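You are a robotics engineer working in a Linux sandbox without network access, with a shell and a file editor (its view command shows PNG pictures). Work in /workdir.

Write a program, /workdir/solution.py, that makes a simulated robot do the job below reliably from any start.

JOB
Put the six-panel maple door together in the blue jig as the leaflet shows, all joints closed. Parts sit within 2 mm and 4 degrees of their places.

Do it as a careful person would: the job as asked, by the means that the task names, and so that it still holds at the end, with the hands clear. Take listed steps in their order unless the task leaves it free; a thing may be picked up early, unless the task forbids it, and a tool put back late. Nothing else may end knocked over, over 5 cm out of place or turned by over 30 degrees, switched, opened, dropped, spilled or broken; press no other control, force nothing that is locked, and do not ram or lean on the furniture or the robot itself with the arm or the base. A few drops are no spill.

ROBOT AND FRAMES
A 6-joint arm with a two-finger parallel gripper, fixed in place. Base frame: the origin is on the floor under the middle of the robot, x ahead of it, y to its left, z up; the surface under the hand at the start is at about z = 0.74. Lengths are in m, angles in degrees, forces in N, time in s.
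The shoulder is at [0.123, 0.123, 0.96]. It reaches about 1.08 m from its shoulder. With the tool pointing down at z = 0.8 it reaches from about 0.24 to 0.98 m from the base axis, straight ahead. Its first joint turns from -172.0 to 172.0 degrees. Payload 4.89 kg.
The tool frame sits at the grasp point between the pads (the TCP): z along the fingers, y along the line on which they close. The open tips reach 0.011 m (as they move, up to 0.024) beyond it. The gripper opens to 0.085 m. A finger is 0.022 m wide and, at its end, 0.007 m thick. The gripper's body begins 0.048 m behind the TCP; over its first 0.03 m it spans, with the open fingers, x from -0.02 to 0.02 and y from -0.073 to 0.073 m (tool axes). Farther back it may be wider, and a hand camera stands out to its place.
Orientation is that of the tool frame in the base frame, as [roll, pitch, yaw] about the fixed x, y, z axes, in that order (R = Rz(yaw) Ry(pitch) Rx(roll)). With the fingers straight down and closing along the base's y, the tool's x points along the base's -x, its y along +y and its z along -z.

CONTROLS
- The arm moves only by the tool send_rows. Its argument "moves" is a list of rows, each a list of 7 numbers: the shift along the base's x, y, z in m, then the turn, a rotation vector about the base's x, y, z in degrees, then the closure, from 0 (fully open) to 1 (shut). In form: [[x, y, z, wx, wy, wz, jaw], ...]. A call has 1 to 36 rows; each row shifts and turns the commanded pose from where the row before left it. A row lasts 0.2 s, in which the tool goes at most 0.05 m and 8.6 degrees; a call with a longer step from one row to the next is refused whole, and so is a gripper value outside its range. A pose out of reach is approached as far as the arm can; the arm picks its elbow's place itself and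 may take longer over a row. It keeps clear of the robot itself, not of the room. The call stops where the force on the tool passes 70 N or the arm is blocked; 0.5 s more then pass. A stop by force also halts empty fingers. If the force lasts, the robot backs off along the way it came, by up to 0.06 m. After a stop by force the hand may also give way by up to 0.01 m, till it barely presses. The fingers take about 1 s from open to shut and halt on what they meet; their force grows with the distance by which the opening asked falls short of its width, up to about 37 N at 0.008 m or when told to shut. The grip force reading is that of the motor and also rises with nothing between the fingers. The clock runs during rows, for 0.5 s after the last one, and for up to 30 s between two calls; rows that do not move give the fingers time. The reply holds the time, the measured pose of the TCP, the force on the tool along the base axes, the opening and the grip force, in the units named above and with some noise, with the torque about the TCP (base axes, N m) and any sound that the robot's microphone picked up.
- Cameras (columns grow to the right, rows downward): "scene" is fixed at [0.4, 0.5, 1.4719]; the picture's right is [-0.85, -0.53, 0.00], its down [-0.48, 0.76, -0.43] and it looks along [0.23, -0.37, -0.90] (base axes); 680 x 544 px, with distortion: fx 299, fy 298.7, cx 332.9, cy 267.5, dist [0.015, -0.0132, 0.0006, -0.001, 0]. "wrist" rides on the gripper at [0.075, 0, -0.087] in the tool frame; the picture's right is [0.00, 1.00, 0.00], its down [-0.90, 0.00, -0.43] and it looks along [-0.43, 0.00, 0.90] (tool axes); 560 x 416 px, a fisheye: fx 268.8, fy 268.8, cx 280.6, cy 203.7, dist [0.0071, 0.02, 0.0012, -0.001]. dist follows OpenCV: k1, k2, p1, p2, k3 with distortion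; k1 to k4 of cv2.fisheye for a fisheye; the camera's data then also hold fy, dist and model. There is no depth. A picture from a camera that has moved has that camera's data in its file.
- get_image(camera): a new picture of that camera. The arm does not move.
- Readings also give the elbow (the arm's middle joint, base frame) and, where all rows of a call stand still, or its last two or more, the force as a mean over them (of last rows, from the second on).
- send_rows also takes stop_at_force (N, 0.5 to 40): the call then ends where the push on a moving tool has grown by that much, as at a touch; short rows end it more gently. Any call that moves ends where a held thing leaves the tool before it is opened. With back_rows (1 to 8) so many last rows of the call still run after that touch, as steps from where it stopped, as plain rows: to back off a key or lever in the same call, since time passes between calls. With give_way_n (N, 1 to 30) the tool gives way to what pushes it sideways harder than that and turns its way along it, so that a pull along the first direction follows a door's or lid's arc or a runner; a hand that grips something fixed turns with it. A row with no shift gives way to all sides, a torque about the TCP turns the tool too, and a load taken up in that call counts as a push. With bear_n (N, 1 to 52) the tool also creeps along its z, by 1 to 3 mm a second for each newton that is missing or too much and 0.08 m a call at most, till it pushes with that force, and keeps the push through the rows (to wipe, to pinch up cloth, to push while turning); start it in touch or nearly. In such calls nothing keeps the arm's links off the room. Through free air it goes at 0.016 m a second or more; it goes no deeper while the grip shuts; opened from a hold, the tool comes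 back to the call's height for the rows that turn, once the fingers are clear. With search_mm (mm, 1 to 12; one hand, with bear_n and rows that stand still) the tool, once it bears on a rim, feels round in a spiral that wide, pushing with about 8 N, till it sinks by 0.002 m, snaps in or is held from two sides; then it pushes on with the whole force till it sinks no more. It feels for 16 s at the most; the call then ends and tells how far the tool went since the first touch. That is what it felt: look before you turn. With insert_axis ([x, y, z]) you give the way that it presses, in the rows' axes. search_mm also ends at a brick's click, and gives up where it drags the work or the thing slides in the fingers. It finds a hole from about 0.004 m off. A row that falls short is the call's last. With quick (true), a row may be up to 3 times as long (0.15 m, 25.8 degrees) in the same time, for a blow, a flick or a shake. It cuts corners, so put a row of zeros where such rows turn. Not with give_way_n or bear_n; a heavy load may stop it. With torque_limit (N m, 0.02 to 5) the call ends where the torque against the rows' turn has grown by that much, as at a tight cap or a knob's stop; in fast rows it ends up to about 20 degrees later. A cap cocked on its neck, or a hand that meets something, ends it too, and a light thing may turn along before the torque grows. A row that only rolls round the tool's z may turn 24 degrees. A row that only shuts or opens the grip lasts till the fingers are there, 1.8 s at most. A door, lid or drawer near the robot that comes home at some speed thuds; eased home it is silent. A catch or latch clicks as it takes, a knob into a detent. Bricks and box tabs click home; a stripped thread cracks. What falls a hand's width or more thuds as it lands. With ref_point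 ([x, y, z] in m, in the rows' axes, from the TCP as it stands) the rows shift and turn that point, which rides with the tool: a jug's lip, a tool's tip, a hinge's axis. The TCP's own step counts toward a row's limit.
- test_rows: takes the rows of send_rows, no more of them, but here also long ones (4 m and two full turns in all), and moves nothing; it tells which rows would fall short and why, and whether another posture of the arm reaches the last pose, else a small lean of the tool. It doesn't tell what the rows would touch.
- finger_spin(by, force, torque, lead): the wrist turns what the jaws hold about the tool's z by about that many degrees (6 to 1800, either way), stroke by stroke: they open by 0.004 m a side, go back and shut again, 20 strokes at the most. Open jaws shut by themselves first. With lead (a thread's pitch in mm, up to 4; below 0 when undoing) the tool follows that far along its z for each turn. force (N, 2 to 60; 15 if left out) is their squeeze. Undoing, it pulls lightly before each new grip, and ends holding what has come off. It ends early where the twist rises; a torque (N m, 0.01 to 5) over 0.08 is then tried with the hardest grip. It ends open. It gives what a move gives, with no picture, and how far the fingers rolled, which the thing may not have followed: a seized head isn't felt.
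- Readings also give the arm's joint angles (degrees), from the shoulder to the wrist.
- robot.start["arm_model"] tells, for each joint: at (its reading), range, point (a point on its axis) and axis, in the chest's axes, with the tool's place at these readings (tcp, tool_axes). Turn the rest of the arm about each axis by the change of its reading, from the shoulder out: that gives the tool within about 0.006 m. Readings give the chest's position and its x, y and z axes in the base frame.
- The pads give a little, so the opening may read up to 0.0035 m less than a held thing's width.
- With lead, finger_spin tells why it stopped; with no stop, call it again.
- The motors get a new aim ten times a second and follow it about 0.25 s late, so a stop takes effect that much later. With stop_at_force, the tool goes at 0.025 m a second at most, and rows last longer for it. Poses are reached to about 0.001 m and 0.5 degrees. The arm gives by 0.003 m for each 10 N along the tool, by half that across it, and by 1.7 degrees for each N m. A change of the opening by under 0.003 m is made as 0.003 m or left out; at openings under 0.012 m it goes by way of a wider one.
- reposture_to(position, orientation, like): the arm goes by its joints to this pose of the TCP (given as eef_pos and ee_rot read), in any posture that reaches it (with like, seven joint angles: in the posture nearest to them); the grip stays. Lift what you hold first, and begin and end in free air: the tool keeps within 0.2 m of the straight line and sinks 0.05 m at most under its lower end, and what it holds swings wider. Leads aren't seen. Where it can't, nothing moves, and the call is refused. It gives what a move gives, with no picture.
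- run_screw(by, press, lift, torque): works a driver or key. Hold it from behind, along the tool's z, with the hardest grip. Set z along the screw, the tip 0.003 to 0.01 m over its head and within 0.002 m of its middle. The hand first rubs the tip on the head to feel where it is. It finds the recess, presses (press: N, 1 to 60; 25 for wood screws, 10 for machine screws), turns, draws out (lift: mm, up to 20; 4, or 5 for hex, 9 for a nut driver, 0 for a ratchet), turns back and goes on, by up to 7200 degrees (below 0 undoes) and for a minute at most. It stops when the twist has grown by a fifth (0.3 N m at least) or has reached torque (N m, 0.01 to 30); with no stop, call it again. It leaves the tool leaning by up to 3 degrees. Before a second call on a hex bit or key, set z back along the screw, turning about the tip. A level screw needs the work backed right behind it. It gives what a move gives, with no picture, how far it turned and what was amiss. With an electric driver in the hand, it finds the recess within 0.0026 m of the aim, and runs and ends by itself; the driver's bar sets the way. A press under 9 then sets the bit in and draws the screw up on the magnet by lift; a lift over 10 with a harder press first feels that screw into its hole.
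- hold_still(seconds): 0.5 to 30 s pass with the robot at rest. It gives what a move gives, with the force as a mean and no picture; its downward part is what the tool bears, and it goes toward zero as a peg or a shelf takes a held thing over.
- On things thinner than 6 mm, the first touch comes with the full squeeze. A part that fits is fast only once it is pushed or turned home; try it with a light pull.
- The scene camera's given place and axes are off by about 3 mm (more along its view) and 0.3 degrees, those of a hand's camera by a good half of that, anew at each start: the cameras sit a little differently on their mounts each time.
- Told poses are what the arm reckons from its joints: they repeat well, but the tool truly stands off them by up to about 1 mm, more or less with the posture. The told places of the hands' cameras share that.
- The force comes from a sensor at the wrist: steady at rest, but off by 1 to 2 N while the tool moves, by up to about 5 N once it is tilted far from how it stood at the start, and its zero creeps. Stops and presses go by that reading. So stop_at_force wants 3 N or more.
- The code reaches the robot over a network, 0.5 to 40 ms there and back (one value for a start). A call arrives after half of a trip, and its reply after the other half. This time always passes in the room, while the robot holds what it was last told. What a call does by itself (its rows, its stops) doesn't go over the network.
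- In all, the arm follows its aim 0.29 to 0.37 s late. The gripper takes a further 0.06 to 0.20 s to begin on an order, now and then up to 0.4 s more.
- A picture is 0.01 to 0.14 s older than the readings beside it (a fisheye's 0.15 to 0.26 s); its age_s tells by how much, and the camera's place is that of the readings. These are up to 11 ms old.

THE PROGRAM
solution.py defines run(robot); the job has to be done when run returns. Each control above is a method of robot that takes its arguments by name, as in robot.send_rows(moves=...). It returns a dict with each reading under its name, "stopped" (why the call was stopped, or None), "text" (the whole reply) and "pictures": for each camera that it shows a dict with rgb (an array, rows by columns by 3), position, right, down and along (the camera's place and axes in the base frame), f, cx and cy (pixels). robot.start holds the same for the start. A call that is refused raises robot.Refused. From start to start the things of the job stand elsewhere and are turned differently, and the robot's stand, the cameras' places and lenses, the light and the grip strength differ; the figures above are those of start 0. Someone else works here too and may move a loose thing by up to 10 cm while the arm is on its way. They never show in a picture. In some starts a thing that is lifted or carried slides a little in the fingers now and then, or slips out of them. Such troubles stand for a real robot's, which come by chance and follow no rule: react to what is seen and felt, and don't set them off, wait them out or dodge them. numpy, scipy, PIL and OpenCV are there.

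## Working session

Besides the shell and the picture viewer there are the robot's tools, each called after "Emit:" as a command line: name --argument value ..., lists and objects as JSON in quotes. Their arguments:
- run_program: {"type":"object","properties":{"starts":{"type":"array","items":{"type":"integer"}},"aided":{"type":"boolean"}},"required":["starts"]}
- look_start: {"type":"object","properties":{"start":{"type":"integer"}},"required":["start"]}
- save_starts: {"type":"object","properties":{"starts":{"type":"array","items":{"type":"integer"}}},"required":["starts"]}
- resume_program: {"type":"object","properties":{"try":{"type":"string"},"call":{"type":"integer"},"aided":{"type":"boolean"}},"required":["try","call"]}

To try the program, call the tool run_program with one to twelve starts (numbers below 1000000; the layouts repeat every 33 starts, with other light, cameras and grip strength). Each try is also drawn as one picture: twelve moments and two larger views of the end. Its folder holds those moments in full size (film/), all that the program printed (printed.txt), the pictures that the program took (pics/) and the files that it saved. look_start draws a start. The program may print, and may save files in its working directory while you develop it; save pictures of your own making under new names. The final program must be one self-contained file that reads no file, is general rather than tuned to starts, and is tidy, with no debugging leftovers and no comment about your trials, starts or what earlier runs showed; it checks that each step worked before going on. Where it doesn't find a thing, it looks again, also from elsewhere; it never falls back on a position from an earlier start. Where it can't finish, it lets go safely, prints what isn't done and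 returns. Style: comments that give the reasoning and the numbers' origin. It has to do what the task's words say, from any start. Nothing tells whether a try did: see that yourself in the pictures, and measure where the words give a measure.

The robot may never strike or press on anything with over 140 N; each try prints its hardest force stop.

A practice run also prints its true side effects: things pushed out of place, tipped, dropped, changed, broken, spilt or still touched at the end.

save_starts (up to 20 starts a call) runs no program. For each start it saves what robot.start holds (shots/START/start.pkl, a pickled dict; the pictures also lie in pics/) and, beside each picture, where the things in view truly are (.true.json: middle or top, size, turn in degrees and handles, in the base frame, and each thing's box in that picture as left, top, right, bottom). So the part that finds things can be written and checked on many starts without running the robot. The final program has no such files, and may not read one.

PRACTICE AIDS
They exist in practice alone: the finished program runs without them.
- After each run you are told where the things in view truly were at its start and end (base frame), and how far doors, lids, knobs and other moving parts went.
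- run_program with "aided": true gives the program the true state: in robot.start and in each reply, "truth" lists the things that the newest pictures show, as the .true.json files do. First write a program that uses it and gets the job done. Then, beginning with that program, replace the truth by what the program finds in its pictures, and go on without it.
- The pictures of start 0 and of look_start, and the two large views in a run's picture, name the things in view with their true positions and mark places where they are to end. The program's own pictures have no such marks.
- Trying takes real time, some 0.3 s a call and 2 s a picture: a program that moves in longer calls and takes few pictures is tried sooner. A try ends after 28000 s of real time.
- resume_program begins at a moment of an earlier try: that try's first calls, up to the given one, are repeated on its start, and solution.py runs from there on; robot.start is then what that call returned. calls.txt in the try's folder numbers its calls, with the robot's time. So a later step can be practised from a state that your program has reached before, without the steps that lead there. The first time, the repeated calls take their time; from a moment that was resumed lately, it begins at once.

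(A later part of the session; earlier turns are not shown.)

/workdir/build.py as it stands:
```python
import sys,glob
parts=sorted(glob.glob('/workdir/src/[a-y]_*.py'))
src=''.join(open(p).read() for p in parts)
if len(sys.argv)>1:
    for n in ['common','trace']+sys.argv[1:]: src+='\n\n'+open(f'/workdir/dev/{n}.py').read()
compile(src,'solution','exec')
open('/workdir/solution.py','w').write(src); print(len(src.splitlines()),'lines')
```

```bash
cd /workdir && cat src/d_fit.py src/d_silhouette.py src/e_arm.py
```

```text
# ---------------------------------------------------------------- fitting shapes to pictures

class Outline:
    """The edge points of a shape that a view should show, and where."""

    def __init__(self, view, shape, T, others=(), sides=False, within=9.0):
        R = T[:3, :3]
        points = apply(T, shape.points)
        to_eye = unit(view.eye - points)
        n1, n2 = shape.n1 @ R.T, shape.n2 @ R.T
        c1, c2 = (n1 * to_eye).sum(1), (n2 * to_eye).sum(1)
        # The light comes from above: an upward face is brighter than whatever lies past its edge.
        lit1, lit2 = (n1[:, 2] > 0.75) & (c1 > 0.2), (n2[:, 2] > 0.75) & (c2 > 0.2)
        lit = lit1 | lit2
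        outward = np.where((lit1 | (~lit & (c1 > c2)))[:, None], n2, n1)
        keep = lit.copy()
        if sides:       # an upright face shows its edge only against the background
            keep |= (np.maximum(c1, c2) > 0.02) & (np.minimum(c1, c2) < 0.02)
        uv = view.project(points)
        keep &= view.shows(uv) & (np.linalg.norm(view.eye - points, axis=1) < within)
        for solid, where in [(shape, T), *others]:
            if keep.any():
                keep[keep] = ~solid.hides(where, view.eye, points[keep])
        self.view, self.colour = view, shape.colour
        self.points, self.uv, self.lit = shape.points[keep], uv[keep], lit[keep] & (not sides)
        self.direction = np.abs(shape.along[keep]).argmax(1)
        self.share = np.bincount(shape.edge[keep])[shape.edge[keep]] ** -0.7      # short edges count, too
        self.tangent = unit(view.project(points[keep] + 1e-4 * shape.along[keep] @ R.T) - self.uv)
        self.normal = self.tangent[:, ::-1] * [-1, 1]
        side = ((view.project(points[keep] + 1e-4 * outward[keep]) - self.uv) * self.normal).sum(1)
        self.normal *= np.where(side < 0, -1, 1)[:, None]

    def contrast(self, step):
        """How much like this outline's edges a colour step from inside to outside is."""
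        lit = self.lit.reshape((-1,) + (1,) * (step.ndim - 2))
        # Against white paper only the hue tells.
        signed = np.maximum(step @ (self.colour + 0.12), (step[..., 0] - step[..., 2]) * self.colour[0])
        return np.where(lit, signed, 0.8 * np.linalg.norm(step, axis=-1))

    def measure(self, reach):
        """Looks for each edge up to `reach` pixels to either side. Sets `found` and `offset`."""
        s = span(reach + 1, 0.25)
        grid = (self.uv[:, None, None] + s[:, None, None] * self.normal[:, None, None]
                + np.array([-1.0, 0, 1.0])[:, None] * self.tangent[:, None, None])
        profile = sample(self.view.smooth, grid, cv2.INTER_CUBIC).mean(2)
        slope, s = self.contrast(profile[:, :-4] - profile[:, 4:]), s[2:-2]
        peak = (slope[:, 2:-2] >= slope[:, 1:-3]) & (slope[:, 2:-2] > slope[:, 3:-1])
        k = np.argmax(np.where(peak, slope[:, 2:-2], 0) * np.exp(-0.5 * (s[2:-2] / reach) ** 2), 1) + 2
        rows = np.arange(len(k))
        a, b, c = slope[rows, k - 2], slope[rows, k], slope[rows, k + 2]
        self.found = peak[rows, k - 2] & (b > 3.0)
        self.weight = np.clip(b / 12, 0.1, 1) * self.found
        self.offset = s[k] + np.clip(0.25 * (a - c) / np.minimum(a - 2 * b + c, -1e-6), -0.5, 0.5)
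        self.offset -= 0.2 * self.lit       # blur makes a bright face look that much larger

    def misfit(self, T):
        """Pixels from each measured edge to where the shape at T has it."""
        return ((self.view.project(apply(T, self.points)) - self.uv) * self.normal).sum(1) - self.offset


class Fit:
    """A shape's pose, refined on its edges in some views.

    `prior` holds the six standard deviations of the first guess, in the axes of `frame` or the shape's
    own; a seventh is for the 0.2 pixels or so by which a part's shaded edges lie inward.
    `support` is the share of expected edges that were seen in place, for the worse edge direction.
    """

    def __init__(self, views, shape, T, prior, others=(), sides=False, reach=3.0, within=9.0, frame=None):
        v, frame = np.zeros(len(prior)), T if frame is None else frame
        rest = inv(frame) @ T
        for r in (reach, min(reach, 2.0), 1.25):
            lines = [Outline(view, shape, frame @ motion(v) @ rest, others, sides, within) for view in views]
            lines = [line for line in lines if len(line.uv)]
            if not lines:
                self.T, self.support, self.count, self.score, self.evidence = T, 0.0, 0, 0.0, 0.0
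                return
            for line in lines:
                line.measure(r)
            weight = np.concatenate([line.weight for line in lines])

            def misfit(v):
                return np.concatenate([line.misfit(frame @ motion(v) @ rest) for line in lines]) + (v[6:] - 0.2).sum()
            v = least_squares(misfit, weight, v, prior, r)
        self.T = frame @ motion(v) @ rest
        good = (weight > 0) & (np.abs(misfit(v)) < 0.9)
        direction = np.concatenate([line.direction for line in lines])
        shares = [good[direction == a].mean() for a in range(3) if (direction == a).sum() >= 5]
        self.support, self.count = min(shares, default=0.0), int(good.sum())
        share = np.concatenate([line.share for line in lines])
        self.score = np.average(weight * np.exp(-(misfit(v) / 0.8) ** 2), weights=share)
        self.evidence = (self.score - 0.35) * share.sum()


def least_squares(misfit, weight, v, prior, reach):
    """Gauss-Newton steps that give little weight to edges far off."""
    r = misfit(v)
    J = np.stack([(misfit(v + 1e-5 * e) - r) / 1e-5 for e in np.eye(len(v))], 1)
    for scale in (0.7, 0.5, 0.35, 0.3, 0.3):
        # Half a pixel for each point: neighbours' errors aren't independent.
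        w = weight / (1 + (r / (scale * reach)) ** 2) ** 2 / 0.5 ** 2
        H = J.T @ (J * w[:, None]) + np.diag(prior ** -2.0)
        step = -np.linalg.solve(H, J.T @ (w * r) + v / prior ** 2)
        v, r = v + step, r + J @ step
    return v


def best_shifts(view, shape, T, ranges, count, others=(), sides=False, frame=None):
    """Tries a grid of motions of the shape ({which of the six: values}); returns the best few poses."""
    line = Outline(view, shape, T, others, sides)
    if len(line.uv) < 8:
        return [T]
    grid = np.zeros((int(np.prod([len(r) for r in ranges.values()])), 6))
    grid[:, list(ranges)] = list(itertools.product(*ranges.values()))
    frame, scores = T if frame is None else frame, []
    points = apply(inv(frame) @ T, line.points)
    for part in np.array_split(grid, len(grid) * len(line.uv) // 200000 + 1):
        moved = np.einsum("mij,nj->nmi", Rotation.from_rotvec(part[:, 3:]).as_matrix(), points) + part[:, :3]
        uv = view.project(apply(frame, moved))
        out = 1.5 * line.normal[:, None]
        contrast = line.contrast(sample(view.smooth, uv - out) - sample(view.smooth, uv + out))
        scores.append(line.share @ (np.tanh(contrast / 30) * view.shows(uv)))
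    scores = np.concatenate(scores).reshape([len(r) for r in ranges.values()])
    peaks = np.flatnonzero(scores == maximum_filter(scores, 3))
    return [frame @ motion(grid[i]) @ inv(frame) @ T for i in peaks[np.argsort(-scores.flat[peaks])[:count]]]


def best_shift(view, shape, T, ranges, others=(), sides=False, frame=None):
    return best_shifts(view, shape, T, ranges, 1, others, sides, frame)[0]


def find_rectangles(view, height, length, width, colour, near, radius, least):
    """Level rectangles of a material at a height, within `radius` of `near`: (score, pose), best first.

    The picture is laid flat onto that height. A place scores by the least of the colour steps over
    the rectangle's sides, so a piece of something longer or wider doesn't count.
    """
    cell = min(2.0 * MM, width / 4)
    axis = span(np.hypot(radius + length / 2, width / 2) + 0.01, cell)
    gx, gy = np.meshgrid(axis, axis)
    points = np.stack([gx + near[0], gy + near[1], np.full_like(gx, height)], -1)
    uv = view.project(points)
    seen = (view.shows(uv) & (unit(view.eye - points)[..., 2] > 0.45)).astype(np.float32)
    flat = np.dstack([sample(view.smooth @ colour, uv) * seen, seen])
    # In the turned picture half the length is a whole number of cells, and so is half the width.
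    a, b = 2 * int(np.clip(round(length / 0.01), 8, 32)), int(round(width / 2 / cell))
    step = np.array([length / 2 / a, width / 2 / b])
    inner = (radius / step).astype(int)
    middle = inner + [a + 2, b + 2]
    hits = []
    for angle in np.linspace(0, 180, int(length / cell * 0.6) + 1, endpoint=False):
        M = turn(Z, angle)[:2, :2] * step / cell
        level = cv2.warpAffine(flat, np.c_[M, len(axis) // 2 - M @ middle], tuple(2 * middle + 1),
                               flags=cv2.WARP_INVERSE_MAP | cv2.INTER_LINEAR)
        steps = []
        for box, sides in (((int(a * 0.8) | 1, 1), [(x * a // 2, y * b, 0, 2 * y) for x in (-1, 1) for y in (-1, 1)]),
                           ((1, int(b * 1.4) | 1), [(x * a, 0, 2 * x, 0) for x in (-1, 1)])):
            mean = cv2.blur(level, box)
            mean = np.where(mean[..., 1] > 0.5, mean[..., 0] / np.maximum(mean[..., 1], 0.5), np.float32("nan"))
            for x, y, dx, dy in sides:
                inside, outside = (mean[b + 2 + y + k * dy:, a + 2 + x + k * dx:][:2 * inner[1] + 1, :2 * inner[0] + 1]
                                   for k in (-1, 1))
                steps.append(inside - outside)
        score = np.fmax(np.min(steps, 0) + 0.05 * sum(steps), 0)
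        for j, i in zip(*np.nonzero((score > least) & (score == cv2.dilate(score, np.ones((5, 9)))))):
            at = (np.array([i, j]) - inner) * step
            hits.append((float(score[j, i]), shift(near[0], near[1], height) @ turn(Z, angle) @ shift(*at)))
    found = []
    for score, T in sorted(hits, key=lambda hit: -hit[0]):
        if all(np.linalg.norm(T[:3, 3] - other[:3, 3]) > max(width, 0.015) for _, other in found):
            found.append((score, T))
    return found


# ---------------------------------------------------------------- finding a part that may lie in any way

def cast(solids, eye, rays):
    """How far each ray goes before it meets one of some blocks."""
    nearest = np.full(rays.shape[:-1], np.inf)
    for block in itertools.chain(*solids):
        axes, way = block[6:].reshape(3, 3), block[:3] - eye
        cone = rays @ unit(way) > np.sqrt(max(1 - block[3:6] @ block[3:6] / (way @ way), 0)) - 1e-3
        ends = (axes @ way + [[[-1]], [[1]]] * block[3:6]) / (rays[cone] @ axes.T + 1e-12)
        enter, leave = ends.min(0).max(1), ends.max(0).min(1)
        nearest[cone] = np.minimum(nearest[cone], np.where((0 < enter) & (enter < leave), enter, np.inf))
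    return nearest


class Backdrop:
    """A picture, at half size, set against what a cell knows.

    `wood` is 1 where it shows wood that no known part accounts for, -1 where it shows bare bench
    or jig, and 0 where it can't tell. `depth` is the distance to the known things.
    """

    def __init__(self, view, cell):
        self.view, self.rays = view, view.rays()
        plane = (cell.bench - view.eye[2]) / np.minimum(self.rays[..., 2], -0.2)
        on_bench = (cell.outside(view.eye + self.rays * plane[..., None]) < -5 * MM) & (self.rays[..., 2] < -0.2)
        groups = ([cell.jig.blocks()], [p.blocks() for p in cell.parts if p.shape is not PANEL],
                  [p.blocks() for p in cell.parts if p.shape is PANEL], cell.white)
        layers = [np.where(on_bench, plane, 9.0), *(cast(group, view.eye, self.rays) for group in groups)]
        self.depth, front = np.min(layers, 0).astype(np.float32), np.argmin(layers, 0)
        seen = (view.valid[::2, ::2] > 0) & (self.depth < 9)
        # Each less a rim, for the blur and for errors in the known poses.
        bare, frame, panel = (seen & (cv2.erode(mask.astype(np.uint8), np.ones((3, 3))) > 0)
                              for mask in (front < 2, front == 2, front == 3))
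        # Colour as brightness, red over blue, and green over both, in logarithms from the bench's own.
        soft = cv2.GaussianBlur(view.rgb, (0, 0), 1.2)[::2, ::2]
        colour = np.log(soft + 2) @ [[0, 1, -0.5], [1, 0, 1], [0, -1, -0.5]]
        colour -= np.median(colour[bare & (front == 0)], 0) if (bare & (front == 0)).any() else 0
        # Weights fitted to pictures in many lights: wood is greener than the bench, a panel redder than the frame.
        wood, red = np.tanh(colour @ [1.25, 0.75, 75] - 1.5), np.tanh(colour @ [2.4, 20, -55] + 0.3)
        self.wood = (wood * bare).astype(np.float32)
        self.over_frame = (0.4 * np.minimum(wood, red) * frame).astype(np.float32)
        self.over_panel = (0.4 * np.minimum(wood, -red) * panel).astype(np.float32)

    def blobs(self, least):
        """For each patch of stray wood over some area, the largest first: the points that it hides."""
        mask = ((self.wood > 0.5) & (self.depth < 0.7)).astype(np.uint8)
        mask &= cv2.dilate(cv2.erode(mask, np.ones((2, 2))), np.ones((2, 2)), anchor=(0, 0))
        labels = cv2.connectedComponents(mask)[1]
        areas = np.bincount(labels.ravel(), (mask * (2 * self.depth / self.view.f[0]) ** 2).ravel())
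        return [self.view.eye + self.rays[labels == i] * self.depth[labels == i, None]
                for i in np.argsort(-np.bincount(labels.ravel())) if areas[i] > least]

    def evidence(self, shape, points):
        """What the picture says for or against a shape's wood at some points."""
        uv = self.view.project(points) / 2
        shown = np.linalg.norm(points - self.view.eye, axis=-1) < sample(self.depth, uv, cv2.INTER_NEAREST) + 2 * MM
        return sample(self.wood + (self.over_frame if shape is PANEL else self.over_panel), uv) * shown

    def cover(self, shape, rot, at):
        """For many poses of a shape: the stray wood that it covers, less the bare background (solid angle)."""
        points, normals = (v @ rot.transpose(0, 2, 1) for v in shape.skin)
        points = points + at[:, None]
        to_eye = self.view.eye - points
        angle = np.maximum((normals * to_eye).sum(-1), 0) / np.maximum(np.linalg.norm(to_eye, axis=-1), 0.1) ** 3
        return (self.evidence(shape, points) * angle).sum(1)


def silhouette_poses(backdrops, shape, seeds, bench, rng):
    """Poses of a shape near some points that best cover the stray wood in some pictures.

    Many guesses each take random steps, which get shorter, and the worst drop out.
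    """
    def scored(rot, at):
        at[:, 2] = np.maximum(at[:, 2], bench + (np.abs(rot[:, 2]) @ shape.hull[:, :, 1].T).max(1))
        return np.concatenate([sum(backdrop.cover(shape, rot[i:i + 600], at[i:i + 600]) for backdrop in backdrops)
                               for i in range(0, len(at), 600)])
    # Half of the guesses lie squarely on a face, as most things do.
    square = Rotation.from_euler("yxz", np.c_[np.full(3000, 90 * (shape.kind == "rail")), rng.integers(0, 2, 3000) * 90,
                                              rng.uniform(0, 180, 3000)], degrees=True)
    rot = Rotation.from_quat(np.vstack([square.as_quat(), rng.normal(size=(3000, 4))])).as_matrix()
    at = rng.choice(seeds, len(rot)) + np.einsum("nij,nj->ni", rot, rng.normal(size=(len(rot), 3)) * shape.half / 3)
    best = np.argsort(-scored(rot, at))[:150]
    lever = np.maximum(np.roll(shape.half, 1), np.roll(shape.half, 2))
    for reach in np.geomspace(0.014, 0.001, 22):
        tries = 1800 // len(best)
        rot, at = rot[best.repeat(tries)], at[best.repeat(tries)]
        steps = rng.normal(size=(len(at), 6)) * reach * (rng.random((len(at), 6)) < 0.5)
        steps[::tries] = 0
        at += np.einsum("nij,nj->ni", rot, steps[:, :3])
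        rot = rot @ Rotation.from_rotvec(steps[:, 3:] / lever).as_matrix()
        score = scored(rot, at).reshape(-1, tries)
        kept = np.argsort(-score.max(1))[:max(10, int(len(score) * 0.85))]
        best = score.argmax(1)[kept] + tries * kept
    return [pose(rot[i], at[i]) for i in best]


# ---------------------------------------------------------------- the arm

OPEN = 0.0853
# The wrist camera in the tool frame, as the robot's description gives it.
CAMERA = pose(np.array([[0, 1, 0], [-0.9028, 0, -0.43], [-0.43, 0, 0.9028]]).T, (0.075, 0, -0.087))


class Trouble(Exception):
    """A step did not work; the text says why."""


MISHAPS = Trouble, ValueError       # numpy raises the second where a picture holds nothing to measure


class Arm:
    """The robot's moves and readings, with a model of its joints to plan them."""

    def __init__(self, robot):
        self.robot = robot
        start, model = robot.start, robot.start["arm_model"]
        chest = shift(*start["chest position"])
        self.joints = [i for i, axis in enumerate(model["axis"]) if any(axis)]
        self.axes = unit(np.array(model["axis"])[self.joints])
        self.points = apply(chest, np.array(model["point"])[self.joints])
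        self.home = np.array(model["at"])[self.joints] * DEG
        self.limits = np.array(model["range"])[self.joints] * DEG
        self.home_tool = chest @ pose(Rotation.from_matrix(np.array(model["tool_axes"]).T).as_matrix(), model["tcp"])
        self.cross = np.cross(np.eye(3), self.axes[:, None])
        self.jaw = 0.0
        self.least_width = 0.0      # an opening under this means that the load is gone
        self.read(start)
        self.aim = self.T           # the pose that the rows so far add up to

    def read(self, reply):
        self.T = pose(Rotation.from_euler("xyz", reply["ee_rot"], degrees=True).as_matrix(), reply["eef_pos"])
        self.q = np.array(reply["joint angles"])[self.joints] * DEG
        self.force = np.array(reply.get("mean force") or reply["ft_force"])
        self.torque = np.array(reply["torque"])
        self.width, self.stopped = reply["gripper_width"], reply["stopped"]

    def chain(self, q):
        """The tool's pose, and each joint's point and axis, at the joint angles q."""
        angle = (q - self.home)[:, None, None]
        turns = np.eye(3) + np.sin(angle) * self.cross + (1 - np.cos(angle)) * self.cross @ self.cross
        R, t, points, axes = np.eye(3), np.zeros(3), [], []
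        for step, point, axis in zip(turns, self.points, self.axes):
            points.append(R @ point + t)
            axes.append(R @ axis)
            R = R @ step
            t = points[-1] - R @ point
        return pose(R, t) @ self.home_tool, np.array(points), np.array(axes)

    def solve(self, T, q=None):
        """Joint angles for a tool pose, in the kind of posture that the guess `q` has; or None.

        With one pad above the other, the usual posture would hang the wrist down to the bench, so
        the wrist is then turned over.
        """
        if q is None:
            q = self.home.copy()
            q[0] += (heading(T[:3, 3] - self.points[0]) - heading(self.home_tool[:3, 3] - self.points[0])) * DEG
            if abs(T[2, 1]) > 0.8:
                q[3:5] -= np.pi / 2, np.pi
            x = self.chain(q)[0][:3, :3].T @ T[:3, :3]
            q[5] += np.arctan2(x[1, 0] - x[0, 1], x[0, 0] + x[1, 1])
        side = np.sign(q[4])
        for _ in range(25):
            tool, points, axes = self.chain(q)
            error = np.r_[T[:3, 3] - tool[:3, 3], Rotation.from_matrix(T[:3, :3] @ tool[:3, :3].T).as_rotvec()]
            if np.abs(error).max() < 2e-5:
                q = np.r_[q[:5], (q[5] + np.pi) % (2 * np.pi) - np.pi]
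                # Stay off the stops, off the straight elbow and off the wrist's dead point.
                return q if self.leeway(q) > 2 * DEG and q[2] > 14 * DEG and side * np.sin(q[4]) > 0.25 else None
            J = np.c_[np.cross(axes, tool[:3, 3] - points), axes].T
            step = np.linalg.solve(J.T @ J + 1e-5 * np.eye(6), J.T @ error)
            q = q + step * min(1, 0.4 / np.abs(step).max())
            q[2] = max(q[2], 5 * DEG)
        return None

    def leeway(self, q):
        """The least angle between a joint and its stops."""
        return min((q - self.limits[:, 0]).min(), (self.limits[:, 1] - q).min())

    def links(self, q):
        """Blocks round the forearm and its round end, 120 mm thick, and the wrist's three housings."""
        tool, points, axes = self.chain(q)
        end = points[3] + 0.009 * unit(points[3] - points[2])
        wrist = tool[:3, 3] - 0.242 * tool[:3, 2]       # where the last two axes meet
        rows = []
        for a, b, across, past, half in ((points[2], end, axes[3], 0, 0.06),
                                         (end, end + MM * axes[3], Z, 0.06, 0.06),
                                         (points[3], points[4], axes[4], 0.05, 0.046),
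                                         (points[4], wrist, axes[3], 0.057, 0.046),
                                         (wrist, wrist + 0.03 * tool[:3, 2], axes[4], 0.05, 0.046)):
            along, length = unit(b - a), np.linalg.norm(b - a)
            across = unit(np.cross(along, across))
            rows.append(np.r_[(a + b) / 2, length / 2 + past, half, half, along, across, np.cross(along, across)])
        return np.array(rows)

    def call(self, rows, **options):
        """Sends up to 36 rows. False if the robot stopped the move."""
        try:
            self.read(self.robot.send_rows(moves=rows, **options))
        except self.robot.Refused as refusal:
            self.aim = self.T
            raise Trouble(f"a move was refused: {refusal}") from refusal
        slipped = self.least_width and (self.width < self.least_width or "left the tool" in (self.stopped or ""))
        if slipped or self.stopped:
            self.aim = self.T
        if slipped:
            raise Trouble("the part has slipped out of the fingers")
        return not self.stopped

    def send(self, poses, still=0, **options):
        """One row to each pose, then rows at rest. False if the robot stopped the move."""
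        rows = []
        for T in [*poses, *[poses[-1] if poses else self.aim] * still]:
            twist = Rotation.from_matrix(T[:3, :3] @ self.aim[:3, :3].T).as_rotvec(degrees=True)
            rows.append([float(v) for v in (*(T[:3, 3] - self.aim[:3, 3]), *twist, self.jaw)])
            self.aim = T
        return all(self.call(rows[first:first + 36], **options) for first in range(0, len(rows), 36))

    def follow(self, postures):
        """Goes through some joint angles and comes to rest. False if the robot stopped the move.

        The robot picks the joint angles itself, so they are checked just past the wrist's dead point.
        """
        poses = [self.chain(q)[0] for q in postures]
        past = next((i for i, q in enumerate(postures) if np.sin(q[4]) * np.sign(self.q[4]) < -0.24), 0)
        if past:
            if not self.send(poses[:past + 1], still=2):
                return False
            if np.abs(self.q - postures[past]).max() > 20 * DEG:
                raise Trouble("the wrist has not turned over")
        return self.send(poses[past:], still=2)

    def steps(self, start, goal, step):
        """Poses along the straight way, at most `step` apart (turns: as if on a lever of 0.15 m)."""
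        way, angle = apart(start, goal)
        count = int(max(way / step, angle / min(6.0, step * 400)) + 0.999) or 1
        return [between(start, goal, (i + 1) / count) for i in range(count)]

    def line(self, goal, step=0.03, **options):
        return self.send(self.steps(self.aim, goal, step), **options)

    def settle(self):
        """In free air, takes out what the robot's running sum of the rows has drifted from ours."""
        way, angle = apart(self.T, self.aim)
        # Poses are reached on a grid of about 1 mm and half a degree; less than that is no drift.
        if way > 0.95 * MM or angle > 0.5:
            goal, self.aim = self.aim, self.T
            self.line(goal, still=2)

    def swing(self, a, b, point=None):
        """Joint angles row by row from one posture to another, easing in and out.

        The first three joints keep a `point` of the tool frame as near to the straight way as they can.
        """
        def posture(share):
            q = a + (b - a) * share
            for _ in range(0 if point is None else 4):
                tool, points, axes = self.chain(q)
                at, moves = apply(tool, point), np.eye(6, 3)
                moves[3] = -axes[:3] @ axes[3]      # the fourth joint undoes their tilt of the hand
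                J = np.cross(axes, at - points).T @ moves
                error = apply(start + share * way, point) - at
                q = q + moves @ np.linalg.solve(J.T @ J + 1e-3 * np.eye(3), J.T @ error)
                q -= moves[:, 2] * min(q[2] - 14 * DEG, 0)
            return q
        start, way = self.chain(a)[0], self.chain(b)[0] - self.chain(a)[0]
        rough = [self.chain(posture(share))[0] for share in np.linspace(0, 1, 7)]
        length, angle = np.max([apart(A, B) for A, B in zip(rough, rough[1:])], 0) * 6
        # The easing's peak speed is 1.5 times the mean; a row may go 50 mm and 8.6 degrees.
        count = int(1.5 * max(length / 0.044, angle / 7.6)) + 1
        return (posture(s * s * (3 - 2 * s)) for s in np.arange(1, count + 1) / count)

    def grip(self, opening):
        self.jaw, self.least_width = float(np.clip(1 - opening / OPEN, 0, 1)), 0.0
        self.send([], still=1)
```

```bash
cd /workdir && cat src/h_plan.py
```

```text
# ---------------------------------------------------------------- the door, and ways to hold its parts

HOVER = 0.06        # the hand's height over a grasp for the last look at the part
ABOVE = 0.025       # a part's height over the door when it arrives there


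class Slot:
    """A part's place in the door, in mm from the jig's origin.

    `catches` are the heights above that place at which the part's lower edge has to find its way
    into something. `attitudes` are the turns of the shape that are right there. Where the hand can't
    go all the way, the part is let go between the heights `release`, where grooves guide it already.
    """

    def __init__(self, name, shape, x, z, catches, attitudes, release):
        self.name, self.shape, self.attitudes = name, shape, attitudes
        self.at, self.catches, self.release = shift(x * MM, 0, z * MM), np.array(catches) * MM, np.array(release) * MM
        # Down to this height a part passes between two rails, and it is its length that may not fit.
        self.lengthwise = self.catches[-3] if shape in (PANEL, MUNTIN) else np.inf
        self.part, self.attitude = None, None       # what stands there, and which way round


SAME, OVER, END_FOR_END, ABOUT = ANY_WAY = np.eye(4), turn(X, 180), turn(Y, 180), turn(Z, 180)


def leaflet():
    """The leaflet's steps, each a list of places. The heights add up from the jig's plate at 12.1 mm."""
    bays = -145, 0, 145
    return [[Slot("lower stile", STILE, 0, 34.6, [25.4], [SAME, ABOUT], (0, 12))],
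            [Slot("right end rail", END_RAIL, -217.5, 137.1, [24, 14], [SAME, OVER], (0, 9)),      # grooves face inward
             *[Slot("middle rail", MIDDLE_RAIL, x, 137.1, [24, 14], ANY_WAY, (0, 9)) for x in (-72.5, 72.5)],
             Slot("left end rail", END_RAIL, 217.5, 137.1, [24, 14], [ABOUT, END_FOR_END], (0, 9))],
            [Slot("lower panel", PANEL, x, 88.8, [194, 170, 10], ANY_WAY, (7, 135)) for x in bays],
            [Slot("muntin", MUNTIN, x, 136.3, [119.8, 95.8, 86.5, 9.3], ANY_WAY, (0, 72)) for x in bays],
            [Slot("upper panel", PANEL, x, 183.9, [99, 75, 9.3], ANY_WAY, (0, 48)) for x in bays],
            [Slot("top stile", STILE, 0, 239.6, [24, 14, 8.6], [OVER, END_FOR_END], (0, 12))]]


def finger_drop(width, tilt):
    """How far the lowest corner of a finger lies below the TCP when the hand tilts."""
    return finger_tip(width) * np.cos(tilt * DEG) + 0.011 * abs(np.sin(tilt * DEG))


def fingers_at(x, z, width, tilt):
    """The hand, closing along y, with its finger tips at x and their lowest corner at z."""
    return shift(x - finger_tip(0) * np.sin(tilt * DEG), 0, z + finger_drop(width, tilt)) @ pointing_down(0, tilt)


@functools.cache
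def grasps(shape):
    """Poses of the hand on a part in the door (door's axes, from the part's middle), with costs."""
    found = []
    if shape.kind == "rail":
        # A rail is taken lying flat with the hand tilted along it, and stood up by a quarter turn: the
        # hand then leans toward the robot, and its camera sees the lower tenon.
        for lean, up in itertools.product((45, 37, 53, 30, 60, 70), (20, 0, 40, 60)):
            depth = -7 * MM + finger_drop(0.045, 90 - lean)         # the tips stay 2.5 mm off the bench
            found.append((abs(lean - 45) / 15 + abs(up - 20) / 30, shift(0, depth, up * MM) @ pointing_down(90, -lean)))
        return sorted(found, key=lambda grasp: grasp[0])
    # The others are taken by their faces from above. Deep between the rails the hand must tilt to
    # get its camera clear of them. A stile is heavy enough to swivel unless held in the middle.
    tilts = (0, 10, 15, 22, 30, 40, 55, -10, -20, -30, -40, -55)
    offsets = (0,) if shape is STILE else (0, 10, 20, 28, 36, -10, -20, -30)
    for yaw, tilt, offset, depth in itertools.product((0, 180), tilts, offsets, (25, 19, 14)):
        tool = fingers_at(offset * MM, shape.half[2] - depth * MM, 2 * shape.half[1], tilt)
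        found.append((abs(tilt) / 20 + abs(offset) / 25 + (25 - depth) / 10, turn(Z, yaw) @ tool))
    # One that has fallen flat is taken across its width, and the hand then faces the door. The tips
    # stay off the bench, and under a stile they stay in front of the panels.
    fronts = {"panel": [(0, 4.5)], "stile": [(0, 5)],
              "muntin": itertools.product((0, 20, -20, 35, -35), (16, 10))}[shape.kind]
    for yaw, (tilt, depth), offset in itertools.product((0, 180), fronts, (0,) if shape is STILE else (0, 15, -15)):
        tool = fingers_at(offset * MM, shape.half[1] - depth * MM, 2 * shape.half[2], tilt)
        found.append((3 + abs(tilt) / 20 + abs(offset) / 25 + (depth == 10), turn(X, -90) @ turn(Z, yaw) @ tool))
    return sorted(found, key=lambda grasp: grasp[0])


def thickness(shape, grip):
    """A shape's size between the pads, for a pose of the tool in its frame."""
    return 2 * shape.half @ np.abs(grip[:3, 1])


def loosened(width, tool):
    """The opening at which a part is let go: 7 mm a side, but only 2 mm if it lies on a finger."""
    return min(OPEN, width + (0.014 if abs(tool[2, 1]) < 0.5 else 0.004))


def upward(tool):
    """The steepest way along the pads, by which they come to a part and leave it."""
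    return unit(Z - tool[2, 1] * tool[:3, 1])


def leaning(tool, side, gap=3 * MM, roll=6.0):
    """The open hand, set off to one side by a gap and rolled about that side's finger tip."""
    tip = shift(0, side * OPEN / 2, finger_tip(OPEN))
    return tool @ shift(0, side * gap) @ tip @ turn(X, side * roll) @ inv(tip)


def closing_in(tool):
    """The poses by which shut fingers come to a touch: first along themselves, then straight down."""
    return [lifted(tool, 0.005) @ shift(0, 0, -back) for back in (0.04, 0)]


def from_above(tool):
    return tool[2, 2] < -0.3 and abs(tool[2, 1]) < 0.75


def shapes_attitudes(shape):
    """The four ways in which a shape can rest on a long face, lying along x."""
    return [turn(X, roll) @ turn(Y, 90 * (shape.kind == "rail")) for roll in (0, 90, 180, 270)]


class Plan:
    """One way to take a part: the opening, and the tool's pose in the part's frame before the fingers
    shut (`grip`) and after (`square`). For a place in the door, also the part's attitude there."""

    def __init__(self, cost, part, opening, grip, square, slot=None, attitude=None):
        self.cost, self.part, self.opening, self.grip, self.square = cost, part, opening, grip, square
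        self.slot, self.attitude = slot, attitude


class Planner(Scout):
    """Chooses how to take a part, and where to put one that can't go straight into the door."""

    def __init__(self, robot):
        super().__init__(robot)
        self.steps = leaflet()
        self.fumbles, self.shoved = 0, 0        # failed grips, and shoves, since a part last came up

    def strain(self, poses, width, things):
        """The cost of the hand's passing through some poses: low with room to spare; infinite if it can't."""
        gap, cost, slab = 0.01, 0.0, self.slab()
        for T in poses:
            q = self.arm.solve(T)
            if q is None:
                return np.inf
            body = self.body(q, T, width, load=False)
            # The finger tips may come close to the bench; the links, known to 6 mm, may not.
            gap = min(gap, clearance(body, things, 0.01), 10 * clearance(body, slab, 0.01) - 0.005,
                      clearance(body[:5], slab, 0.016) - 0.006)
            if gap < 0.9 * MM:
                return np.inf
            # Near a straight elbow or the wrist's dead point, small moves of the tool are large ones of the joints.
            cost = max(cost, (28 * DEG - q[2]) / (10 * DEG), (0.5 - abs(np.sin(q[4]))) / 0.15,
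                       (10 * DEG - self.arm.leeway(q)) / DEG)
        return cost + max(0.0, 7 * MM - gap) / (2 * MM)

    def lean(self, tool, things):
        """The cost of the leaning hand with which a panel's width is straddled, and the better side for it."""
        poses = {side: shift(*upward(tool) * 2 * MM) @ leaning(tool, side) for side in (-1, 1)}
        return min((self.strain([T], OPEN, things), side) for side, T in poses.items())

    def way_in(self, part, grip, planned=()):
        """The cost of coming down on a part, and the opening that leaves most room."""
        tool, width = part.T @ grip, thickness(part.shape, grip)
        poses = [shift(*upward(tool) * way) @ tool for way in (0, 0.03, HOVER)]
        best, things = (np.inf, None), np.vstack([self.obstacles(part)[1:], *planned])
        if (self.strain(poses[:1], min(width, OPEN), things) < np.inf       # the tips go deeper as they shut
                and (width < 0.08 or self.lean(tool, things)[0] < np.inf)):
            things = np.vstack([things, part.blocks()])
            for margin in (9, 7, 5, 3.5, 2.5):
                opening = min(OPEN, width + 2 * margin * MM)
                best = min(best, (self.strain(poses, opening, things), opening), key=lambda option: option[0])
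                if best[0] == 0:
                    break
        return best

    def needs_regrip(self, slot, G):
        """Whether a grasp is the one across the lower stile's width: the hand can't face the jig so low."""
        return slot is self.steps[0][0] and abs(G[2, 1]) > 0.8

    def strain_down(self, poses, width, things):
        """The cost of some poses with the fingers on a part, or with them loosened, whichever is more."""
        cost = self.strain(poses, loosened(width, poses[0]), things)
        return cost if cost == np.inf else max(cost, self.strain(poses, width, things))

    def way_home(self, slot, G, things):
        """The cost of bringing a part to its place with a grasp; letting go early costs, too."""
        if self.needs_regrip(slot, G):
            return 0.0
        home = self.jig.T @ slot.at @ G
        width, best = thickness(slot.shape, G), np.inf
        for height in np.arange(slot.release[0], slot.release[1] - 2 * MM, 0.006):
            early = (height - slot.release[0]) / 0.02
            if early < best:
                heights = height, (height + slot.catches[0]) / 2, slot.catches[0] + ABOVE
                best = min(best, early + self.strain_down([lifted(home, up) for up in heights], width, things))
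        return best

    def choose(self, slot, part, planned=(), bound=np.inf):
        """The cheapest plan that takes a part straight to a place, or None.

        `planned` are blocks that will stand in the way by then.
        """
        things, best = np.vstack([self.obstacles(part)[1:], *planned]), None
        for cost, G in grasps(slot.shape):
            if cost >= bound:
                break
            home = None
            for attitude in slot.attitudes:
                grip = inv(attitude) @ G
                more, opening = self.way_in(part, grip, planned) if from_above(part.T @ grip) else (np.inf, None)
                if cost + more < bound:
                    home = self.way_home(slot, G, things) if home is None else home
                    if cost + more + home < bound:
                        best = Plan(cost + more + home, part, opening, grip, grip, slot, attitude)
                        bound = best.cost
        return best

    def grips(self, part):
        """Ways to get hold of a part as it lies: a cost, and the tool's pose before and after the fingers shut.

        Where room or reach is short, the hand may roll a little off square; the pads then turn the
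        part their way as they shut.
        """
        box = part.shape.hull[0, :, 1]
        for closing in np.eye(3)[2 * part.shape.half < 0.06]:
            if abs(part.T[2, :3] @ closing) > 0.75:
                continue
            up = unit(part.T[2, :3] * (1 - closing)) + 1e-9
            frame, width = pose(np.c_[np.cross(closing, up), closing, up]), 2 * box @ closing
            shares = (0,) if part.shape is STILE else (0, 0.3, -0.3, 0.6, -0.6, 0.85, -0.85)
            for x, depth in itertools.product(np.multiply(shares, np.abs(frame[:3, 0]) @ box), (0.025, 0.015)):
                ends = (np.array([-box, box]) - x * frame[:3, 0]) / up
                top, bottom = ends.max(0).min(), ends.min(0).max()
                for roll, tilt, yaw in itertools.product(span(30, 10), span(50, 12.5), (0, 180)):
                    square = shift(x, 0, max(top - depth, bottom)) @ turn(Z, yaw) @ fingers_at(0, 0, width, tilt)
                    grip = frame @ turn(X, roll) @ square
                    # The lower finger stays 3 mm off the bench.
                    tips = [(a * 0.011, b * (width / 2 + 0.016), finger_tip(width)) for a in (-1, 1) for b in (-1, 1)]
                    rise = max((part.T @ frame @ turn(X, roll))[2, 2], 0.3)
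                    back = max(0, self.bench + 3 * MM - apply(part.T @ grip, tips)[:, 2].min()) / rise
                    held = min(depth, top - bottom) - back
                    if held > 0.009 and abs(roll) < 20 * (top - bottom) / width + 1:
                        square = shift(0, 0, back) @ square
                        cost = abs(roll) / 4 + abs(tilt) / 25 + abs(x) / 0.035 + (0.025 - held) / 0.012
                        yield cost, frame @ turn(X, roll) @ square, frame @ square

    def reach_for(self, part, bound=np.inf):
        """The cheapest plan to get hold of a part in any way, or None."""
        best = None
        for cost, grip, square in sorted(self.grips(part), key=lambda option: option[0]):
            if cost >= bound:
                break
            more, opening = self.way_in(part, grip)
            if cost + more < bound:
                best, bound = Plan(cost + more, part, opening, grip, square), cost + more
        return best

    def resting(self, shape, point, attitude):
        """The pose of a shape over a point of the bench, with its lowest edge on it."""
        return shift(*point[:2], self.bench + np.abs(attitude[2, :3]) @ shape.hull[0, :, 1]) @ attitude

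    def free_place(self, part, grip, slot, planned=()):
        """Where to let go of a part, held with a grip, so that it then goes straight to a place; or None.

        If no way of standing it will do, it is let go leaning over, to fall flat.
        """
        shape, things = part.shape, np.vstack([self.obstacles(part)[1:], *planned])
        ends = np.outer([-1, 1], shape.half * shape.length)
        points = apply(self.jig.T, [(x, y, 0) for x in span(0.6, 0.025) for y in span(0.25, 0.025)])[:, :2]
        # The arm is at its best about 0.6 m from its foot; the shorter the way, the better.
        awkward = (np.abs(np.linalg.norm(points - self.arm.points[0, :2], axis=1) - 0.6) / 0.1
                   + np.linalg.norm(points - part.T[:2, 3], axis=1) / 0.2)
        options = []
        for lean, stand in itertools.product((0, 40, -40), shapes_attitudes(shape)):
            held, after = turn(X, lean) @ stand, turn(X, 90 * np.sign(lean)) @ stand
            # Only a part on its edge is tipped over, and a panel is too thin to be left on its edge.
            useful = abs(stand[2, 1]) < 0.5 if lean else shape is not PANEL
            if (useful and from_above(held @ grip) and abs((stand @ grip)[2, 1]) < 0.1
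                    and any(from_above(after @ inv(a) @ G) for a in slot.attitudes for _, G in grasps(slot.shape))):
                options.append((held, shift(0, -np.sign(lean) * 0.02) @ after))
        for (held, after), (need, bound) in itertools.product(options, ((0.035, 3.0), (0.02, 6.0), (0.012, 12.0))):
            bound += 9 * (abs(after[2, 1]) > 0.5 and shape.kind != "rail")      # what a grasp across the width costs
            for point, yaw in itertools.product(points[np.argsort(awkward)[:400]], range(-180, 180, 30)):
                spin = turn(Z, yaw + heading(part.T[:3, :3] @ shape.length))
                there, then = (Part(shape, self.resting(shape, point, spin @ T)) for T in (held, after))
                if (self.outside(apply(then.T, ends)).max() < -0.06 and clearance(then.blocks(), things, 0.04) > need
                        and self.way_in(there, grip)[0] < 3 and self.choose(slot, then, planned, bound)):
                    return there.T
        return None

    def takes(self, part, slot, T):
        """Whether a part could be taken if it came to rest at about some pose."""
        was, part.T = part.T, self.laid_down(part.shape, T)
        plan = self.reach_for(part, 2) or self.choose(slot, part, bound=12 if part.shape is PANEL else 7)
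        part.T = was
        return plan is not None

    def slides(self, part, slot, ahead):
        """How far a part may slide in one direction: lengths, each with its merit.

        Room round the part counts, and not being at arm's length. Far more counts that the way leads
        to where it can be taken, with 25 mm to spare.
        """
        corners = apply(part.T, list(itertools.product(*part.shape.hull[0])))
        # It may lean on the leaflet's board, and so cut into the margin that is kept round that.
        groups = np.split(self.obstacles(part)[1:], [len(self.white)])
        least = [min(clearance(part.blocks(), things), 0) - 2.5 * MM for things in groups]
        brink, foot = max(-0.04, self.outside(corners).max()), self.arm.points[0]
        stops, taken = [], False
        for step, length in enumerate(np.arange(1, 25) * 0.0125, 1):
            T = shift(*ahead * length) @ part.T
            gaps = [clearance(part.blocks(T), things, 0.07) for things in groups]
            if np.less(gaps, least).any() or self.outside(corners + ahead * length).max() > brink:
                break
            if step % 2:
                continue
            merit = min(gaps) / 2 - 0.1 * length - 0.5 * max(0, np.linalg.norm((T[:3, 3] - foot)[:2]) - 0.72)
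            stops += [(length, merit)] if step > 2 else []
            before, taken = taken, self.takes(part, slot, T)
            if before and taken:
                return [(stop, 0.3 + merit - 0.3 * (length - stop)) for stop, _ in stops]
        return stops[:4]

    def shoves(self, part, slot):
        """Ways to move a part that can't be gripped with the shut fingers, the best first.

        Each is the finger tips' first place, their level way from there, and whether they press on
        the part's top (else they push its side).
        """
        box, top = part.shape.hull[0, :, 1], np.abs(part.T[2, :3]).argmax()
        if clearance(part.blocks(), self.obstacles(part)[1 + len(self.white):]) < -8 * MM:
            return []       # it stands in the holder or in a groove
        corners = apply(part.T, list(itertools.product(*zip(-box, box))))
        along = np.cross(Z, part.T[:3, 1]) if abs(part.T[2, 1]) < 0.9 else part.T[:3, :3] @ part.shape.length
        spots = [(np.sign(part.T[2, a]),) if a == top else (0, 0.45, -0.45, 0.85, -0.85) for a in range(3)]
        options = []
        for yaw in np.arange(0, 360, 15) + heading(along):
            ahead = turn(Z, yaw)[:3, 0]
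            behind = part.T[:3, 3] + ahead * (((corners - part.T[:3, 3]) @ ahead).min() - 0.02)
            behind[2] = max(min(part.T[2, 3] - 0.005, corners[:, 2].min() + 0.03), self.bench + 2 * MM)
            chance = self.rng.normal() * 0.008 * self.shoved        # so that a vain shove isn't done over and over
            for length, merit in self.slides(part, slot, ahead):
                for spot in itertools.product(*spots):
                    options.append((merit + chance - 0.006 * np.linalg.norm(spot), apply(part.T, box * spot),
                                    ahead * length, True))
                for aside in (0, 7 * MM, -7 * MM):      # the tips are wide enough to catch even a panel's edge so
                    options.append((merit + chance - 0.02 - abs(aside), behind + aside * np.cross(Z, ahead),
                                    ahead * (length + 0.01), False))
        return [option[1:] for option in sorted(options, key=lambda option: -option[0])]

    def plan_shove(self, part, slot):
        """The hand's first pose, its way, whether it presses on top and whether it follows that top down; or None."""
        things, front, tilts = self.obstacles(part)[1:], heading(self.jig.T[:3, 1]), np.array([0, 20, 35, 55, 70, 82])

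        @functools.cache
        def touches(point, on_top):
            """The hand's poses with its tips at a point, the cheapest first."""
            found = []
            for tilt, yaw in itertools.product(np.union1d(tilts, -tilts), front + np.arange(0, 360, 30)):
                lowest = turn(Z, yaw)[:3, 0] * 0.011 * np.sign(tilt) * np.cos(tilt * DEG) * on_top
                tool = shift(*point + lowest) @ turn(Z, yaw) @ fingers_at(0, 0, 0, tilt)
                cost = abs(tilt) / 25 + self.strain([tool], 0, things)
                if cost < 7 and self.strain(closing_in(tool), 0, np.vstack([things, part.blocks()])) < np.inf:
                    found.append((cost, tool))
            return sorted(found, key=lambda option: option[0])
        for point, way, on_top in self.shoves(part, slot):
            # Tips that follow a low part sink by a quarter of their way, if it falls from under them.
            follows = on_top and point[2] < self.bench + 0.06
            sink = follows * min(0.01 + np.linalg.norm(way) / 4, point[2] - self.bench - 2 * MM)
            for _, tool in touches(tuple(point), on_top):
                poses = [shift(*(way - sink * Z) * share) @ tool for share in (1, 0.5, 0.75, 0.25)]
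                if self.strain(poses, 0, things) < 4.5:
                    return tool, way, on_top, follows
        return None
```

```bash
cd /workdir && python3 build.py && cp solution.py solution_041.py && rm -rf src_041 && cp -r src src_041 && grep -c truth solution.py; grep -n "open(\|pickle\|import " solution.py; md5sum solution.py
```

```text
2266 lines
0
9:import contextlib
10:import functools
11:import itertools
13:import cv2
14:import numpy as np
15:from scipy.ndimage import maximum_filter
16:from scipy.spatial.transform import Rotation
c127b5160d09b7db2ce428a1067998f1  solution.py
```

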